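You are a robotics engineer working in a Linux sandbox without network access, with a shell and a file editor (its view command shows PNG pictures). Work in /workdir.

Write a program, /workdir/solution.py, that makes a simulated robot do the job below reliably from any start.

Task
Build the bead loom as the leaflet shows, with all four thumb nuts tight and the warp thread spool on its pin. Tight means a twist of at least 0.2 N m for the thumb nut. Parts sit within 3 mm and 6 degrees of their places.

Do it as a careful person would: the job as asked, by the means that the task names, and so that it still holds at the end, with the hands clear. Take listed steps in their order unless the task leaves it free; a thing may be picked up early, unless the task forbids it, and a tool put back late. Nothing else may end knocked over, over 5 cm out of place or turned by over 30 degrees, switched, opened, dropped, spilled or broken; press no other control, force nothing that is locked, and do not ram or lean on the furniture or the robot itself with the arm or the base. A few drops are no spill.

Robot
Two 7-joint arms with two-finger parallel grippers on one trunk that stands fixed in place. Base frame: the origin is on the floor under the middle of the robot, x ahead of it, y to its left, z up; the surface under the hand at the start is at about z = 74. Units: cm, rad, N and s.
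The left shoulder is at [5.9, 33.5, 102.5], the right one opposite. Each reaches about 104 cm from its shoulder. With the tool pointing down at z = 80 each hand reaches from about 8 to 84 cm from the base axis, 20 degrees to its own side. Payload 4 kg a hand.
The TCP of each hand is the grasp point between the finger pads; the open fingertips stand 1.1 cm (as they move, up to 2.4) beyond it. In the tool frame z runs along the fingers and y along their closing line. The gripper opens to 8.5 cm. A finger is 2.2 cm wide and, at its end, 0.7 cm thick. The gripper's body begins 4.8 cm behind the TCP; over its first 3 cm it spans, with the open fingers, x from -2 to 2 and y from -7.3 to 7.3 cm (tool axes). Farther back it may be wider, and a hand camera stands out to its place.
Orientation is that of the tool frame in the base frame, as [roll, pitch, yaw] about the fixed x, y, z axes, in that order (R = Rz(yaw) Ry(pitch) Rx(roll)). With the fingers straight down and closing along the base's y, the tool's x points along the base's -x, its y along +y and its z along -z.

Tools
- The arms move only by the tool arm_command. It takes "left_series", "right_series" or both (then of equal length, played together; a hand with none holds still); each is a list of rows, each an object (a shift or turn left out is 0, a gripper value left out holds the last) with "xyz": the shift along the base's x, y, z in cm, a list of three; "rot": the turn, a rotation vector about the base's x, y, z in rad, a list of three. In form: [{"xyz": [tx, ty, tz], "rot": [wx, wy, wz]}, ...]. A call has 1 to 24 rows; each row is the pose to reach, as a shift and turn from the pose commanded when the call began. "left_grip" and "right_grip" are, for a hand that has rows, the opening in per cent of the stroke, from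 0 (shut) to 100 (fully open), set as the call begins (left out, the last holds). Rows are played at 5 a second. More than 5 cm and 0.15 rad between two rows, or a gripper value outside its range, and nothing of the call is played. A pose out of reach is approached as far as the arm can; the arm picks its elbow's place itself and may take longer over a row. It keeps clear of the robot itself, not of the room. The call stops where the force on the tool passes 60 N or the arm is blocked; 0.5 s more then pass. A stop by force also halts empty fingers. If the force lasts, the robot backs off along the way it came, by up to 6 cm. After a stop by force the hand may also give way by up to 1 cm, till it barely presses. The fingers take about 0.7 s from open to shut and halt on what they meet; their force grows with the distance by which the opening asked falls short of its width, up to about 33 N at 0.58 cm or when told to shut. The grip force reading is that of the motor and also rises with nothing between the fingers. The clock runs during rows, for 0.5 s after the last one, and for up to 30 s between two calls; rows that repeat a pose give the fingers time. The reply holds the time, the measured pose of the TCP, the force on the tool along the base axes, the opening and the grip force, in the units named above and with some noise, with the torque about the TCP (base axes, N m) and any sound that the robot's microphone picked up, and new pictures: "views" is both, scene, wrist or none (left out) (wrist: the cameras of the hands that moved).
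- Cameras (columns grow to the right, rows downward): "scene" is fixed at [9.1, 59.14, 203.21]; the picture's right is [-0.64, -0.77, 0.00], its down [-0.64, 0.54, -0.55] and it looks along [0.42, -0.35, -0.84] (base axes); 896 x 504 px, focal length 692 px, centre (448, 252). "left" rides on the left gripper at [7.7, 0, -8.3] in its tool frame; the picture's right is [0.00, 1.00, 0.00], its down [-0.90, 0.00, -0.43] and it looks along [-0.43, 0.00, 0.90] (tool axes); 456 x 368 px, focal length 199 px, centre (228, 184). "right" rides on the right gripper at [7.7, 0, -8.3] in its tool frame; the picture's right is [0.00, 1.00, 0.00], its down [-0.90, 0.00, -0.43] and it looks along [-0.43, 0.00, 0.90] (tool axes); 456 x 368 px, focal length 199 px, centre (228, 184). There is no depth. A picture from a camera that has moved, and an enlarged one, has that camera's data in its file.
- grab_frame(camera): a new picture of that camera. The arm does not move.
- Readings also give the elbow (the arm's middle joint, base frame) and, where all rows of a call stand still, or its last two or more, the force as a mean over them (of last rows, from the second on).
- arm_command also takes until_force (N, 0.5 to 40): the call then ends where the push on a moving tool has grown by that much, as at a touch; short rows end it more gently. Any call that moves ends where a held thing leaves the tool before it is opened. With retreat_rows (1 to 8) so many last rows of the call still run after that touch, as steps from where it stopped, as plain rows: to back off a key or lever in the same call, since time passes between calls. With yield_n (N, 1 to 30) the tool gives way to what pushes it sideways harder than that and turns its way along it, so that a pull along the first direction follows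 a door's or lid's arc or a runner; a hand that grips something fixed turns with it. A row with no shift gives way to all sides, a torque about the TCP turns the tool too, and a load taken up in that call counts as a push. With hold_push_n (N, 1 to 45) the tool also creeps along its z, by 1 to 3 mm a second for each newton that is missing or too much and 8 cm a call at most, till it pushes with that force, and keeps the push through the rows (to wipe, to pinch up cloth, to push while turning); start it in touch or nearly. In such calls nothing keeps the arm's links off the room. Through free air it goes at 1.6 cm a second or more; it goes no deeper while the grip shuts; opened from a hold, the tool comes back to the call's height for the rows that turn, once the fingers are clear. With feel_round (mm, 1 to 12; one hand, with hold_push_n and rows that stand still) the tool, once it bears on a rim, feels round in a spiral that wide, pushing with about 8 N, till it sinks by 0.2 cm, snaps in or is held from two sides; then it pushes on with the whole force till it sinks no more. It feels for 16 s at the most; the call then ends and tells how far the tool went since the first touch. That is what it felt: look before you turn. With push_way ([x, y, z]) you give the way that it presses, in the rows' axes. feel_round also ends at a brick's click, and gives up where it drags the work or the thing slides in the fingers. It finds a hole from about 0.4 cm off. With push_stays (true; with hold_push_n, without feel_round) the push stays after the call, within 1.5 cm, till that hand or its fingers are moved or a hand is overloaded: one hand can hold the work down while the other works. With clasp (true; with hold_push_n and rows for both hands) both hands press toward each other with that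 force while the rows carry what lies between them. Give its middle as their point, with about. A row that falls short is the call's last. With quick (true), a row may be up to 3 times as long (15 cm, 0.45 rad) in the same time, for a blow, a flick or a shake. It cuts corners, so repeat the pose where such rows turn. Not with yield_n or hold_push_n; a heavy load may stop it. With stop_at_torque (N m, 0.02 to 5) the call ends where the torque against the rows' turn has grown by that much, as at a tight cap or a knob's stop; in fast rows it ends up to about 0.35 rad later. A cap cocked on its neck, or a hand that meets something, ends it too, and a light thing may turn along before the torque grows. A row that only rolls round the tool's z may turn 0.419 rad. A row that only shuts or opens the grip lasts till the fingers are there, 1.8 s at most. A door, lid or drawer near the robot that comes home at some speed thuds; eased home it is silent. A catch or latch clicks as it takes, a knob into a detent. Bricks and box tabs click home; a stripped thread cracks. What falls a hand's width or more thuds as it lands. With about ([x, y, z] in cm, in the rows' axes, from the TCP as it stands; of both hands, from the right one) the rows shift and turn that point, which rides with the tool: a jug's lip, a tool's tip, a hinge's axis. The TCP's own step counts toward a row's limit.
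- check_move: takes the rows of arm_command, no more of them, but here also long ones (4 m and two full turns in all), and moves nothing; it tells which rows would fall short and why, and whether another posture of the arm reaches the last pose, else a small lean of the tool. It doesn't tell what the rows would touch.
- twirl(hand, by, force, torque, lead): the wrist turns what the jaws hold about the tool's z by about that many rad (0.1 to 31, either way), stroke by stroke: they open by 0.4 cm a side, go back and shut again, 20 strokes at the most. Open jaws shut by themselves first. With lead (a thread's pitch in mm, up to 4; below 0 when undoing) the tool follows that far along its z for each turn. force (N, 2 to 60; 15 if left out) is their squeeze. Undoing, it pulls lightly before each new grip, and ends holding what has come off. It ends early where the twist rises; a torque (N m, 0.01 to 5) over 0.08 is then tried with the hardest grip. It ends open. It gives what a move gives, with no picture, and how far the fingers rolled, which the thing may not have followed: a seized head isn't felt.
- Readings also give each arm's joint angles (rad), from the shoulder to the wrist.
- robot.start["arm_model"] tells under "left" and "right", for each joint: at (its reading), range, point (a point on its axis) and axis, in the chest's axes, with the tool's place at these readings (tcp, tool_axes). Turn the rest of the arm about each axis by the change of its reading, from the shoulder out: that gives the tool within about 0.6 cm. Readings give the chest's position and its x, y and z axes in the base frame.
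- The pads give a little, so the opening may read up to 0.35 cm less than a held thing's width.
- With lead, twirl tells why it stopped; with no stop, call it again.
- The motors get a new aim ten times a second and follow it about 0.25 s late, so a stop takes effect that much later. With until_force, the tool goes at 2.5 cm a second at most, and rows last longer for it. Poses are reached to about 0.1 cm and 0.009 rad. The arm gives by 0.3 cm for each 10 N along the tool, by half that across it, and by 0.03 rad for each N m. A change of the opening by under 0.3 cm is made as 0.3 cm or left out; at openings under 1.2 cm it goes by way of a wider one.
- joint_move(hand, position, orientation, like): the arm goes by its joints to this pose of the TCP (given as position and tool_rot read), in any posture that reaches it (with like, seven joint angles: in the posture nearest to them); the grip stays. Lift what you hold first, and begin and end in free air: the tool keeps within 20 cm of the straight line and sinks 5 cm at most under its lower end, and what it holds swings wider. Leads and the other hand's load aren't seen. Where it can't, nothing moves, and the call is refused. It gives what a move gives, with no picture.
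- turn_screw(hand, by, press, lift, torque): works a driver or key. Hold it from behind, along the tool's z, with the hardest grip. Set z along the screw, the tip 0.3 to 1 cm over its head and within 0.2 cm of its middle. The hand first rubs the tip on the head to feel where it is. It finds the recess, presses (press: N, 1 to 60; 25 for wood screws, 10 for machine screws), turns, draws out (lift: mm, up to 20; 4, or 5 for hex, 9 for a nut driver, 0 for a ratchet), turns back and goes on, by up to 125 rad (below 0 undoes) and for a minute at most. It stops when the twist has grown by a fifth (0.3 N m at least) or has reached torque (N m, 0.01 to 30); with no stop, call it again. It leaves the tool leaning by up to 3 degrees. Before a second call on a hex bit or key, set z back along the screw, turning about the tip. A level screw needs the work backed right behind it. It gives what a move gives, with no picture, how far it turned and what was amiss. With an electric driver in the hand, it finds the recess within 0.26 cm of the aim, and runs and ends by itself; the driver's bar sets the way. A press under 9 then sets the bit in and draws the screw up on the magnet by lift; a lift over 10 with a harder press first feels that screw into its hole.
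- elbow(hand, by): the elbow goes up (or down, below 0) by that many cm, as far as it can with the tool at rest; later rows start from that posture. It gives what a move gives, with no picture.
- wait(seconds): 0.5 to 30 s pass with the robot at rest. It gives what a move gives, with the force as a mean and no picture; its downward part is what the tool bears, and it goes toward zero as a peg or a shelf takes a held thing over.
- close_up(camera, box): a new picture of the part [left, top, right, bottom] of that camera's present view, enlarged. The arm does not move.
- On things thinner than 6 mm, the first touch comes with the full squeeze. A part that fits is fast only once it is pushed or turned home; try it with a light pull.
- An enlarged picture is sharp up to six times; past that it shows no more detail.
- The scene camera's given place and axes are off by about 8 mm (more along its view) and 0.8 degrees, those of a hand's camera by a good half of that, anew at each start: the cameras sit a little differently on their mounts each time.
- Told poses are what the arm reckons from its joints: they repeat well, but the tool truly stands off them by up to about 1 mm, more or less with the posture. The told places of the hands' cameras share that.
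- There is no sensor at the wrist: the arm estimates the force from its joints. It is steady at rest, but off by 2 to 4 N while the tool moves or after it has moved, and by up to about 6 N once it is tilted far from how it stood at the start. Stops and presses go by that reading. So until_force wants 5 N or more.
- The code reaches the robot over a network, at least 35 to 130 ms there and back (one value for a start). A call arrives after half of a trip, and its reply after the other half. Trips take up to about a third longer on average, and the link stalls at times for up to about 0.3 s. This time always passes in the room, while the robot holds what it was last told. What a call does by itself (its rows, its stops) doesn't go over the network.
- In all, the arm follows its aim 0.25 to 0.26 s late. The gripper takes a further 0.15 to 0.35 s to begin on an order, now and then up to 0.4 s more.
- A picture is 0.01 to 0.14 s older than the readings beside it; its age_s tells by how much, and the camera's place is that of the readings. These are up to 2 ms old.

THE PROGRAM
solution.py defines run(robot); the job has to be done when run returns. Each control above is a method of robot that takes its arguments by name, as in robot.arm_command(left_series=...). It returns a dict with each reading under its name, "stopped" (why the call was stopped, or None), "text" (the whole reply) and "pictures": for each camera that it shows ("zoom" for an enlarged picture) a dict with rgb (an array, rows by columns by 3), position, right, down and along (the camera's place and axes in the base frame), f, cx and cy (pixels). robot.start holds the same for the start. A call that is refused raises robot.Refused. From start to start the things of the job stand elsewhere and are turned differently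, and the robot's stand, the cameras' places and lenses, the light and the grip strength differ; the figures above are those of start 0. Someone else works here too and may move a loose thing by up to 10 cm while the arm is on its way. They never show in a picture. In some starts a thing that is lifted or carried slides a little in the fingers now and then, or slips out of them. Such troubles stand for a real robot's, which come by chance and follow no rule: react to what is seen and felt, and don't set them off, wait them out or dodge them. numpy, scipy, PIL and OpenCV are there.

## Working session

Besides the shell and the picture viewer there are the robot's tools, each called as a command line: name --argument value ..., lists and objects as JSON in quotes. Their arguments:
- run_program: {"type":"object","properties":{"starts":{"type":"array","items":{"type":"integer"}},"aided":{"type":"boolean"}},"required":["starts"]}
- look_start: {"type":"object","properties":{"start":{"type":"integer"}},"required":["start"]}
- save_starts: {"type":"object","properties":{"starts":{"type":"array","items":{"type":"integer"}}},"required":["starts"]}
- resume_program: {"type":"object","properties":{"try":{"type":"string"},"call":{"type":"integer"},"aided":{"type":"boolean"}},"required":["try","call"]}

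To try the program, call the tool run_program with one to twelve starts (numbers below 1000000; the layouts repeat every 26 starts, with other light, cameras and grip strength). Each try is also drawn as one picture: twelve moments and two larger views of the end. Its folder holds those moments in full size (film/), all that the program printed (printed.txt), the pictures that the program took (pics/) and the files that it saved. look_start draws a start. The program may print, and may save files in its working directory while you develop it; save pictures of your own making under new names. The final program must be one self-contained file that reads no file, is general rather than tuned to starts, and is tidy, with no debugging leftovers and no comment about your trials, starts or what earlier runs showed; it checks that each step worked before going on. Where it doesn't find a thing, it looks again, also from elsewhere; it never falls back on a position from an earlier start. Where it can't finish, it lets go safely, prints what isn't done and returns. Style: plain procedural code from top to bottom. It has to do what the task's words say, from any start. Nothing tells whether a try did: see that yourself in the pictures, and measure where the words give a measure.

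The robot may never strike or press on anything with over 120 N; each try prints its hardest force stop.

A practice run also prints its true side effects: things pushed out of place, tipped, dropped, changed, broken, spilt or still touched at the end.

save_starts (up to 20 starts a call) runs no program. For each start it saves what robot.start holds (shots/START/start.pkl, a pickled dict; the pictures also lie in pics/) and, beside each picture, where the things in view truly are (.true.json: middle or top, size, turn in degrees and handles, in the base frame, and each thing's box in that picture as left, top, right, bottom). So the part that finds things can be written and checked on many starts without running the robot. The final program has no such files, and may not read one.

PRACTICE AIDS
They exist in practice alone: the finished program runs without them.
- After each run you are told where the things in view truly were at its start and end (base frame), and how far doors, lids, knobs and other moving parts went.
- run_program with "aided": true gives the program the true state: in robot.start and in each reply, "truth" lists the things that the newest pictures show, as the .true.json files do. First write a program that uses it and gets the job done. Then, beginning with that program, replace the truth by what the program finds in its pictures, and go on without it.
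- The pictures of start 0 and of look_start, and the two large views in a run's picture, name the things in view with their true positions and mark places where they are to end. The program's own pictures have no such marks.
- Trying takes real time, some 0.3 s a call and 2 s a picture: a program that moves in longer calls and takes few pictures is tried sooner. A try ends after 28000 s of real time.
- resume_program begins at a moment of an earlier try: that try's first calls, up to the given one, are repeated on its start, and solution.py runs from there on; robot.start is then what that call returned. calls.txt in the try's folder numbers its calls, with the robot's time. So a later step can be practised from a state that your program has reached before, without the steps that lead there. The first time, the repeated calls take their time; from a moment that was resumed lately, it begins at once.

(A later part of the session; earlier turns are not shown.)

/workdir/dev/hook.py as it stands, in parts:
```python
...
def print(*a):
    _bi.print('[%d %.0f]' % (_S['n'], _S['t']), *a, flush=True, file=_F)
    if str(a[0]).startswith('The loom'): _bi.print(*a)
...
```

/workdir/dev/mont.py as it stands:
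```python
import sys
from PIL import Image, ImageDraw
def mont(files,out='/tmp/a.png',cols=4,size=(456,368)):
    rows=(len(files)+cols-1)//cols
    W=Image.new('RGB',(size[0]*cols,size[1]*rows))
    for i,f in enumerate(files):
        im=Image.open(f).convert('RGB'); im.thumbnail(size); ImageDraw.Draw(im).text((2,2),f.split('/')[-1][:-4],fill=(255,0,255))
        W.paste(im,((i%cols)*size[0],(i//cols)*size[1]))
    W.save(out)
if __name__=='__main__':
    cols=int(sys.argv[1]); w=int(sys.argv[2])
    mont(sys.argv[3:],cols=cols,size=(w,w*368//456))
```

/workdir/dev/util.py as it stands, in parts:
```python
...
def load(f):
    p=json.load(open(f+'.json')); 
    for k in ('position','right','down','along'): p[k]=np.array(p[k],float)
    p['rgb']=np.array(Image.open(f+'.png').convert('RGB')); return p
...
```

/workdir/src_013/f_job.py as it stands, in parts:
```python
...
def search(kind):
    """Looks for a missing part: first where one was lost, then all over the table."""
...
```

```bash
cd /workdir && cat runs/013_start35/printed.txt | cut -c1-400; tail -5 runs/013_start35/calls.txt | cut -c1-300; grep -n "twirl" runs/013_start35/calls.txt | head -5 | cut -c1-300; cat runs/012_start3/printed.txt | cut -c1-330 | head -60
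```

```text
The loom is built.
411 1762.6 s arm_command
412 1764.0 s arm_command
413 1765.5 s arm_command
414 1766.3 s arm_command
415 1769.0 s arm_command
267:267 594.6 s twirl
268:268 654.2 s twirl
269:269 717.3 s twirl
270:270 769.4 s twirl
274:274 806.1 s twirl
start t 790.0 [60.83, 0.48, 83.68] F [-0.2, -0.4, 0.6] M [0.07, -0.01, 0.07] w 3.84 q7 0.408 the twist at the wrist rose to the torque asked for [('loom base', [56.4, 2.4, 77.9], -91.0, 0), ('thumb nut', [60.8, 0.5, 81.8], 23.0, 0)] []
time: 790.0
left_position: [60.83, 0.48, 83.68]
left_tool_rot: [-3.128, 0.0, -1.014]
left_ft_force: [-0.2, -0.4, 0.6]
left_mean force: [-0.15, -0.32, 0.56]
left_wrist_torque: [0.07, -0.01, 0.07]
left_width: 3.84
left_gripper_force: 0.0
left_joint angles: [0.487, 0.967, -0.127, 0.997, 0.126, 1.178, 0.408]
left_elbow: [36.82, 17.32, 126.41]
right_position: [50.0, -44.0, 102.0]
right_tool_rot: [3.138, -0.101, 0.0]
right_ft_force: [1.4, 0.9, 0.6]
right_mean force: [1.44, 0.86, 0.57]
right_wrist_torque: [-0.06, 0.39, -0.08]
right_width: 8.53
right_gripper_force: 0.1
right_joint angles: [-0.513, 0.323, -0.339, 1.581, 0.098, 1.155, 0.161]
right_elbow: [17.18, -39.91, 142.49]
chest position: [0.0, 0.01, 102.47]
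chest axes: [[1.0, 0.0, 0.0], [0.0, 1.0, 0.0], [0.0, 0.0, 1.0]]
fingers rolled: 6.51
strokes: 5
stopped: the twist at the wrist rose to the torque asked for
back t 792.2 [60.8, 0.43, 83.64] F [1.8, -0.4, -1.2] M [0.15, 0.28, 0.02] w 3.84 q7 -1.058 None [('loom base', [56.4, 2.4, 77.9], -91.0, 0), ('thumb nut', [60.8, 0.5, 81.8], 23.0, 0)] []
still t 793.6 [60.85, 0.46, 83.67] F [1.8, -0.2, -0.8] M [0.13, 0.33, 0.03] w 3.84 q7 -1.056 None [('loom base', [56.4, 2.4, 77.9], -91.0, 0), ('thumb nut', [60.8, 0.5, 81.8], 23.0, 0)] []
shut t 794.9 [60.86, 0.46, 83.68] F [1.8, -0.7, -0.2] M [0.18, 0.46, -0.1] w 2.56 q7 -1.054 None [('loom base', [56.4, 2.4, 77.9], -91.0, 0), ('thumb nut', [60.8, 0.5, 81.8], 23.0, 0)] []
still t 796.3 [60.85, 0.46, 83.68] F [2.7, -0.3, -0.9] M [0.1, 0.42, -0.07] w 2.56 q7 -1.054 None [('loom base', [56.4, 2.4, 77.9], -91.0, 0), ('thumb nut', [60.8, 0.5, 81.8], 23.0, 0)] []
32.8
roll t 797.7 [60.86, 0.47, 83.68] F [2.4, -0.3, -0.8] M [0.17, 0.4, 0.05] w 2.56 q7 -1.03 None [('loom base', [56.4, 2.4, 77.9], -91.0, 0), ('thumb nut', [60.8, 0.5, 81.8], 23.0, 0)] []
roll t 799.2 [60.85, 0.45, 83.67] F [2.1, 0.2, -0.6] M [-0.1, 0.22, 0.09] w 2.56 q7 -1.0 None [('loom base', [56.4, 2.4, 77.9], -91.0, 0), ('thumb nut', [60.8, 0.5, 81.8], 23.0, 0)] []
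roll t 800.6 [60.86, 0.47, 83.67] F [0.8, 0.6, 0.6] M [-0.06, 0.05, 0.07] w 2.56 q7 -0.969 None [('loom base', [56.4, 2.4, 77.9], -91.0, 0), ('thumb nut', [60.8, 0.5, 81.8], 22.0, 0)] []
roll t 802.1 [60.86, 0.47, 83.66] F [1.8, -0.2, 1.0] M [-0.04, 0.21, 0.06] w 2.56 q7 -0.948 None [('loom base', [56.4, 2.4, 77.9], -91.0, 0), ('thumb nut', [60.8, 0.5, 81.8], 22.0, 0)] []
roll t 803.7 [60.87, 0.48, 83.65] F [-0.2, -1.0, 0.8] M [0.01, 0.16, 0.09] w 2.56 q7 -0.916 None [('loom base', [56.4, 2.4, 77.9], -91.0, 0), ('thumb nut', [60.8, 0.5, 81.8], 22.0, 0)] []
roll t 805.2 [60.88, 0.49, 83.64] F [0.3, 0.6, 0.3] M [-0.12, 0.18, 0.1] w 2.6 q7 -0.885 None [('loom base', [56.4, 2.4, 77.9], -91.0, 0), ('thumb nut', [60.8, 0.5, 81.8], 22.0, 0)] []
roll t 806.6 [60.87, 0.49, 83.64] F [4.3, 1.2, -0.5] M [-0.14, 0.11, 0.08] w 2.6 q7 -0.859 None [('loom base', [56.4, 2.4, 77.9], -91.0, 0), ('thumb nut', [60.8, 0.5, 81.8], 22.0, 0)] []
roll t 808.1 [60.85, 0.46, 83.64] F [0.0, 0.3, 0.8] M [-0.04, 0.08, 0.17] w 2.6 q7 -0.827 None [('loom base', [56.4, 2.4, 77.9], -91.0, 0), ('thumb nut', [60.8, 0.5, 81.8], 21.0, 0)] []
roll t 809.5 [60.85, 0.47, 83.63] F [0.5, 0.3, -0.4] M [-0.11, -0.04, 0.19] w 2.6 q7 -0.805 None [('loom base', [56.4, 2.4, 77.9], -91.0, 0), ('thumb nut', [60.8, 0.5, 81.8], 21.0, 0)] []
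roll t 810.9 [60.85, 0.47, 83.63] F [-0.6, 0.2, -0.5] M [-0.08, -0.12, 0.25] w 2.56 q7 -0.77 None [('loom base', [56.4, 2.4, 77.9], -91.0, 0), ('thumb nut', [60.8, 0.5, 81.8], 21.0, 0)] []
roll t 813.0 [60.87, 0.48, 83.64] F [3.6, -0.4, 0.0] M [0.21, 0.31, 0.28] w 2.56 q7 -0.593 None [('loom base', [56.4, 2.4, 77.9], -91.0, 0), ('thumb nut', [60.8, 0.5, 81.8], 21.0, 0)] []
roll t 815.0 [60.81, 0.46, 83.63] F [-0.8, -1.7, -0.8] M [0.12, 0.34, 0.04] w 2.56 q7 -0.391 None [('loom base', [56.4, 2.4, 77.9], -91.0, 0), ('thumb nut', [60.8, 0.5, 81.8], 21.0, 0)] []
roll t 817.8 [60.85, 0.47, 83.63] F [-0.6, 0.6, -0.4] M [-0.14, -0.05, 0.22] w 2.56 q7 -0.211 None [('loom base', [56.4, 2.4, 77.9], -91.0, 0), ('thumb nut', [60.8, 0.5, 81.8], 20.0, 0)] []
roll t 819.9 [60.84, 0.48, 83.64] F [0.5, -1.1, -0.7] M [0.09, 0.21, 0.11] w 2.56 q7 -0.01 None [('loom base', [56.4, 2.4, 77.9], -91.0, 0), ('thumb nut', [60.8, 0.5, 81.8], 20.0, 0)] []
open t 821.9 [60.85, 0.47, 83.68] F [1.8, -0.6, -0.5] M [0.22, 0.23, -0.1] w 3.84 q7 -0.012 None [('loom base', [56.4, 2.4, 77.9], -91.0, 0), ('thumb nut', [60.8, 0.5, 81.8], 20.0, 0)] []
still t 823.3 [60.85, 0.47, 83.7] F [1.7, -0.5, -0.5] M [0.21, 0.2, -0.11] w 3.84 q7 -0.012 None [('loom base', [56.4, 2.4, 77.9], -91.0, 0), ('thumb nut', [60.8, 0.5, 81.8], 20.0, 0)] []
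shut t 824.5 [60.86, 0.48, 83.7] F [1.5, -0.3, -0.3] M [0.12, 0.18, -0.05] w 2.56 q7 -0.01 None [('loom base', [56.4, 2.4, 77.9], -91.0, 0), ('thumb nut', [60.8, 0.5, 81.8], 20.0, 0)] []
unroll t 826.0 [60.85, 0.48, 83.7] F [0.9, 0.1, -0.6] M [0.17, 0.24, -0.19] w 2.6 q7 -0.031 None [('loom base', [56.4, 2.4, 77.9], -91.0, 0), ('thumb nut', [60.8, 0.5, 81.8], 20.0, 0)] []
unroll t 827.4 [60.85, 0.48, 83.69] F [1.2, -0.5, -0.4] M [0.13, 0.2, -0.22] w 2.6 q7 -0.061 None [('loom base', [56.4, 2.4, 77.9], -91.0, 0), ('thumb nut', [60.8, 0.5, 81.8], 21.0, 0)] []
unroll t 828.9 [60.86, 0.48, 83.67] F [0.4, -0.4, 0.0] M [0.07, -0.02, -0.3] w 2.6 q7 -0.094 None [('loom base', [56.4, 2.4, 77.9], -91.0, 0), ('thumb nut', [60.8, 0.5, 81.8], 21.0, 0)] []
unroll t 830.3 [60.86, 0.48, 83.67] F [-1.3, -0.4, 0.4] M [0.12, -0.08, -0.07] w 2.6 q7 -0.117 None [('loom base', [56.4, 2.4, 77.9], -91.0, 0), ('thumb nut', [60.8, 0.5, 81.8], 21.0, 0)] []
unroll t 831.8 [60.86, 0.48, 83.66] F [0.4, 0.5, 0.0] M [0.01, 0.13, -0.09] w 2.6 q7 -0.148 None [('loom base', [56.4, 2.4, 77.9], -91.0, 0), ('thumb nut', [60.8, 0.5, 81.8], 21.0, 0)] []
unroll t 833.2 [60.87, 0.47, 83.65] F [-0.1, 0.1, -0.6] M [0.0, -0.07, -0.08] w 2.56 q7 -0.18 None [('loom base', [56.4, 2.4, 77.9], -91.0, 0), ('thumb nut', [60.8, 0.5, 81.8], 22.0, 0)] []
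unroll t 834.7 [60.87, 0.48, 83.65] F [0.0, 0.7, 0.1] M [-0.14, 0.03, -0.15] w 2.56 q7 -0.209 None [('loom base', [56.4, 2.4, 77.9], -91.0, 0), ('thumb nut', [60.8, 0.5, 81.8], 22.0, 0)] []
unroll t 836.1 [60.87, 0.48, 83.65] F [-0.1, 0.2, 0.3] M [0.09, 0.12, -0.18] w 2.56 q7 -0.232 None [('loom base', [56.4, 2.4, 77.9], -91.0, 0), ('thumb nut', [60.8, 0.5, 81.8], 22.0, 0)] []
unroll t 837.6 [60.86, 0.47, 83.65] F [0.2, 0.5, -0.7] M [-0.27, 0.08, -0.04] w 2.56 q7 -0.269 None [('loom base', [56.4, 2.4, 77.9], -91.0, 0), ('thumb nut', [60.8, 0.5, 81.8], 22.0, 0)] []
unroll t 839.0 [60.87, 0.48, 83.65] F [1.8, -0.1, -0.5] M [-0.01, 0.29, -0.08] w 2.56 q7 -0.291 None [('loom base', [56.4, 2.4, 77.9], -91.0, 0), ('thumb nut', [60.8, 0.5, 81.8], 23.0, 0)] []
unroll t 840.5 [60.86, 0.47, 83.65] F [0.7, 0.0, 0.4] M [-0.1, 0.17, -0.05] w 2.52 q7 -0.325 None [('loom base', [56.4, 2.4, 77.9], -91.0, 0), ('thumb nut', [60.8, 0.5, 81.8], 23.0, 0)] []
unroll t 841.9 [60.87, 0.48, 83.65] F [0.8, 0.3, 0.3] M [-0.12, 0.19, 0.06] w 2.56 q7 -0.351 None [('loom base', [56.4, 2.4, 77.9], -91.0, 0), ('thumb nut', [60.8, 0.5, 81.8], 23.0, 0)] []
unroll t 843.3 [60.86, 0.47, 83.65] F [0.1, 0.5, 0.7] M [0.06, 0.37, -0.18] w 2.56 q7 -0.442 None [('loom base', [56.4, 2.4, 77.9], -91.0, 0), ('thumb nut', [60.8, 0.5, 81.8], 29.0, 0)] []
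```

```bash
cd /workdir && cat > /tmp/j.py <<'EOF'
import pickle,glob,numpy as np,re
for d in sorted(glob.glob('/workdir/runs/013_start*')):
    L,g=pickle.load(open(d+'/looks.pkl','rb'))
    B=[(l['n'],*t['centre'][:2],t['yaw']) for l in L for t in l['truth'] or [] if t['name']=='loom base']
    B=np.array(B); j=np.nonzero(np.hypot(*np.diff(B[:,1:3],axis=0).T)>0.25)[0]
    T={(t['name'],t['tilt']) for l in L for t in l['truth'] or [] if t['tilt']>3}
    print(d[-7:],[ (int(B[i+1,0]),*(B[i+1,1:]-B[i,1:]).round(1).tolist()) for i in j],T)
    for l in open(d+'/log.txt'):
        if re.search("isn't where it was|didn't close|met some|left the tool|SOUND",l) and 'base' not in l: print('     ',l.strip()[:150])
EOF
python3 /tmp/j.py
```

```text
start26 [(69, -3.2, -0.3, -4.0)] {('warp roller', 9), ('warp roller', 4), ('warp roller', 5)}
start27 [] {('warp roller', 9), ('warp roller', 6), ('warp roller', 7)}
      [117 277]    stopped left [ 74.329 -16.571  87.098] stopped in row 4 (left hand): the held thing left the tool; the commanded pose is now the measured
      [256 533]    stopped left [66.989 33.    79.59 ] stopped in row 4 (left hand): the held thing left the tool; the commanded pose is now the measured on
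start29 [] {('warp roller', 9)}
start31 [(68, 0.2, 0.3, 1.0)] {('warp roller', 9), ('warp roller', 7)}
      [210 431]    SOUND ['heard: thud']
      [210 431]    stopped left [70.318  7.063 90.99 ] stopped in row 3 (left hand): the held thing left the tool; the commanded pose is now the measured on
start33 [(68, -1.8, -0.3, 2.0)] {('warp roller', 9)}
start35 [] {('warp roller', 9)}
start36 [(54, -2.6, 0.4, -4.0)] {('warp roller', 9), ('warp roller', 5)}
      [394 1220] Trying again: the nut isn't where it was.
start37 [] {('loom side', 90)}
      [76 196]    stopped left [58.5   44.179 88.33 ] stopped in row 6 (left hand): the held thing left the tool; the commanded pose is now the measured one
start40 [] {('warp roller', 9)}
      [395 1494]    SOUND ['heard: thud']
      [395 1494]    stopped right [66.433 -1.943 92.515] stopped in row 6 (right hand): the held thing left the tool; the commanded pose is now the measured
start41 [] {('warp roller', 9)}
start42 [] {('warp roller', 9)}
      [193 400] Trying again: the fingers didn't close on the rail.
      [201 414] Trying again: the rail isn't where it was.
start43 [] {('warp roller', 8), ('warp roller', 9), ('warp roller', 7)}
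```

```bash
cd /workdir && grep -h "drag\|relay" runs/013_start{26,33,36,31,35,40}/log.txt | cut -c1-150; grep -A14 "^\[210 431\]    stopped" runs/013_start31/log.txt | cut -c1-170;  grep -A10 "^\[395 1494\]    stopped" runs/013_start40/log.txt | cut -c1-170; grep -B3 -A3 "short" runs/013_start40/log.txt | cut -c1-220 | head -30
```

```text
[42 129] drag [-3.5  0.   0. ] ['nut']
[42 129] relay left nut [52.841 18.879 74.8  ] -> [49. 19.] cost 0.0 True
[57 160] drag [-3.5  0.   0. ] []
[140 310] relay right roller [80.296 -1.516 75.269] -> [79. -1.] cost 4.5 False
[42 128] drag [-1.96  -0.397  0.   ] ['nut']
[42 128] relay left nut [54.489 13.654 74.8  ] -> [51. 13.] cost 0.0 True
[57 160] drag [-1.96  -0.397  0.   ] []
[42 130] drag [-2.94   0.596  0.   ] []
[128 292] relay right roller [ 82.389 -17.716  75.269] -> [79. -9.] cost 4.5 False
[123 284] relay right roller [ 84.325 -27.931  75.269] -> [ 83. -27.] cost 4.5 False
[303 855] relay right nut [ 58.518 -22.039  74.8  ] -> [ 53. -13.] cost 0.0 True
[395 1464] relay left nut [77.998  8.25  74.8  ] -> [55.  7.] cost 0.9 False
[210 431]    stopped left [70.318  7.063 90.99 ] stopped in row 3 (left hand): the held thing left the tool; the commanded pose is now the measured one
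[210 431] Trying again: the left arm didn't get to where it was sent.
[210 431] the rail has slipped out of the fingers
[217 444]    loom False score 0.52 [0.184 0.046] 0.0018 [0.019 0.013]
[217 444]    found rail [64.778 30.688 74.6  ] 0.99
[217 444] fit rail left cost 0.45 [64.778 30.688 74.6  ] -> [69.911 12.24 ] 2.2 2.6
[220 453]    seen rail 0.99 [64.774 30.674 74.6  ] [-0.004 -0.014 -0.   ]
[224 462]    grip left rail 1.6 [-0.021  0.036 -0.04 ] [-0.001  0.003  0.001]
[227 467]    held 0.95 0.95 [-0.018 -0.042] 0.011 [0.059 0.118 0.02 ] w 1.6
[229 469]    held 0.98 0.98 [-0.02  -0.031] 0.005 [0.057 0.111 0.018] w 1.6
[229 469]    loom False score 0.57 [ 0.089 -0.021] 0.0032 [0.02  0.024]
[231 471]    held 0.98 0.98 [-0.01  -0.006] 0.001 [0.056 0.111 0.018] w 1.6
[231 471]    loom False score 0.44 [0.    0.014] 0.0004 [0.02  0.017]
[233 473]    miss [ 0.047 -0.028] [-0.001 -0.001  0.002]
[234 475]    pushed 0 left 2.04 [0.097 0.022] [-0.8  0.9  0.2]
[395 1494]    stopped right [66.433 -1.943 92.515] stopped in row 6 (right hand): the held thing left the tool; the commanded pose is now the measured one
[395 1494] Trying again: the right arm didn't get to where it was sent.
[395 1494] the spool has slipped out of the fingers
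[402 1508]    loom False score 0.93 [-0.074 -0.043] -0.0002 [0.016 0.022]
[402 1508]    found spool [ 62.839 -11.021  76.5  ] 0.50
[402 1508] fit spool right cost 0.00 [ 62.839 -11.021  76.5  ] -> [64.811 -3.12 ] 4.95 4.15
[405 1514]    second look 0.5094090385444304
[409 1523]    seen spool 0.48 [ 62.852 -10.972  76.5  ] [0.013 0.05  0.   ]
[413 1534]    grip right spool 3.2 [-0.012  0.057  0.004] [-0.004  0.    -0.002]
[416 1538]    held 0.84 0.84 [0.012 0.075] -0.029 [0.062 0.108 0.018] w 3.2
[418 1540]    held 0.86 0.88 [0.009 0.064] -0.031 [0.06  0.113 0.018] w 3.2
[59 161]    miss [0.055 0.019] [-0.     0.002  0.004]
[60 164]    pushed 0 left 4.62 [-0.025 -0.071] [-0.8 -2.  -1.9]
[62 170]    pushed 0.2 left 0.01 [ 0.035 -0.191] [-2.2 -1.8  7.5]
[64 173]    short left [68.115 14.971 86.754] [-0.126 -0.043  0.505] [0.002 0.004 0.   ] [0.056, 1.044, -0.632, 0.888, 0.55, 1.342, 0.96]
[67 176]    loom False score 0.76 [0.018 0.029] 0.0021 [0.042 0.012]
[67 176]    seated 0.95 [0.109 0.087 0.317] [-0.001  0.018 -0.002]
[71 184]    loom False score 0.86 [0.048 0.   ] -0.0004 [0.015 0.007]
```

```bash
cd /workdir && python3 - <<'EOF'
import pickle,numpy as np
np.set_printoptions(precision=3,suppress=True,linewidth=170)
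s=pickle.load(open('shots/3/start.pkl','rb'))
m=s['arm_model']['left']
print(m.keys() if isinstance(m,dict) else type(m))
for j in m['joints']: print(j)
print(m['tcp'],m['tool_axes'])
EOF
python3 dev/t12.py 4 21 | cut -c1-900; ls dev
```

```text
dict_keys(['at', 'range', 'point', 'axis', 'slides', 'tcp', 'tool_axes'])
4 n14 clear-nut drag-3,0 siL0.0 siL0.4 roL2.2 roR0.4 brL1.8 brR0.4 raL0.4 NOWAY-rail[array([84.,  9.])] nuL0.0 nuL0.0 nuL0.0 [relay nut r0.9 [ 79. -13.]>[ 69. -15.]] nuR0.0 spR0.0 1s
21 n14 clear-bridge clear-nut clear-nut clear-nut drag-10,-2 siL0.9 siL0.4 roR0.0!1.1 roR2.2 brR0.0 brR0.4!1.1 raL0.4 raL0.0 NOWAY-nut[array([61., 39.]), array([58., 43.]), array([63., 47.]), array([69., 49.])] nuL0.0 nuL0.0 nuL0.0 spR0.9 11s
build.py
dv.py
e1.py
e2.py
e3.py
e4.py
e5.py
e6.py
ed.py
fits.pkl
hook.py
lib0.py
lib1.py
mont.py
t1.py
t10.py
t11.py
t12.py
t2.py
t20.py
t3.py
t4.py
t5.py
t6.py
t7.py
t8.py
t9.py
util.py
x0.pyTraceback (most recent call last):
  File "<stdin>", line 6, in <module>
KeyError: 'joints'
```

```bash
cd /workdir && python3 - <<'EOF'
import pickle,numpy as np
np.set_printoptions(precision=3,suppress=True,linewidth=170)
s=pickle.load(open('shots/3/start.pkl','rb'))
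for h in ('left','right'):
  m=s['arm_model'][h]
  for k in m: print(h,k,np.array(m[k]).tolist())
EOF
ls shots/4 shots/4/pics; python3 dev/mont.py 2 896 $(ls shots/4/pics/*scene.png shots/21/pics/*scene.png)
```

```text
left at [0.12619, 0.36704, -0.53355, 1.47463, 0.18762, 1.35019, 2.46982]
left range [[-3.05433, 3.05433], [-2.19911, 2.19911], [-3.05433, 3.05433], [0.03491, 2.53073], [-3.05433, 3.05433], [-2.04204, 2.04204], [-3.05433, 3.05433]]
left point [[6.0, 33.0, -12.84], [6.07, 33.53, 0.0], [13.64, 33.22, 19.64], [20.76, 31.76, 39.39], [36.31, 18.6, 34.97], [44.39, 12.15, 32.66], [44.39, 12.12, 15.91]]
left axis [[0.0, 0.0, -1.0], [0.1259, 0.992, 0.0], [0.356, -0.0452, 0.9334], [0.5793, 0.7944, -0.1825], [0.7641, -0.6073, -0.2178], [0.6221, 0.7829, -0.0005], [0.0004, -0.001, -1.0]]
left slides [False, False, False, False, False, False, False]
left tcp [44.4, 12.1, 1.71]
left tool_axes [[-1.0, -0.0004, -0.0004], [-0.0004, 1.0, -0.001], [0.0004, -0.001, -1.0]]
right at [-0.43895, 0.57544, -1.11649, 1.48842, 0.52028, 1.39923, 2.4398]
right range [[-3.05433, 3.05433], [-2.19911, 2.19911], [-3.05433, 3.05433], [0.03491, 2.53073], [-3.05433, 3.05433], [-2.04204, 2.04204], [-3.05433, 3.05433]]
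right point [[6.0, -33.0, -12.84], [5.77, -33.49, 0.0], [15.86, -38.93, 17.65], [25.91, -43.34, 35.61], [41.3, -29.63, 32.4], [49.26, -22.88, 30.61], [49.29, -22.87, 13.87]]
right axis [[0.0, 0.0, 1.0], [0.425, 0.9052, 0.0], [-0.4926, 0.2313, -0.839], [-0.4959, 0.7176, 0.489], [-0.7533, -0.6357, 0.169], [-0.6451, 0.7641, -0.0012], [-0.0021, -0.0002, 1.0]]
right slides [False, False, False, False, False, False, False]
right tcp [49.32, -22.86, -0.34]
right tool_axes [[-1.0, 0.0007, -0.0021], [0.0007, 1.0, 0.0002], [0.0021, 0.0002, -1.0]]
shots/4:
pics
start.pkl

shots/4/pics:
000_left.json
000_left.png
000_left.true.json
000_right.json
000_right.png
000_right.true.json
000_scene.json
000_scene.png
000_scene.true.json
```

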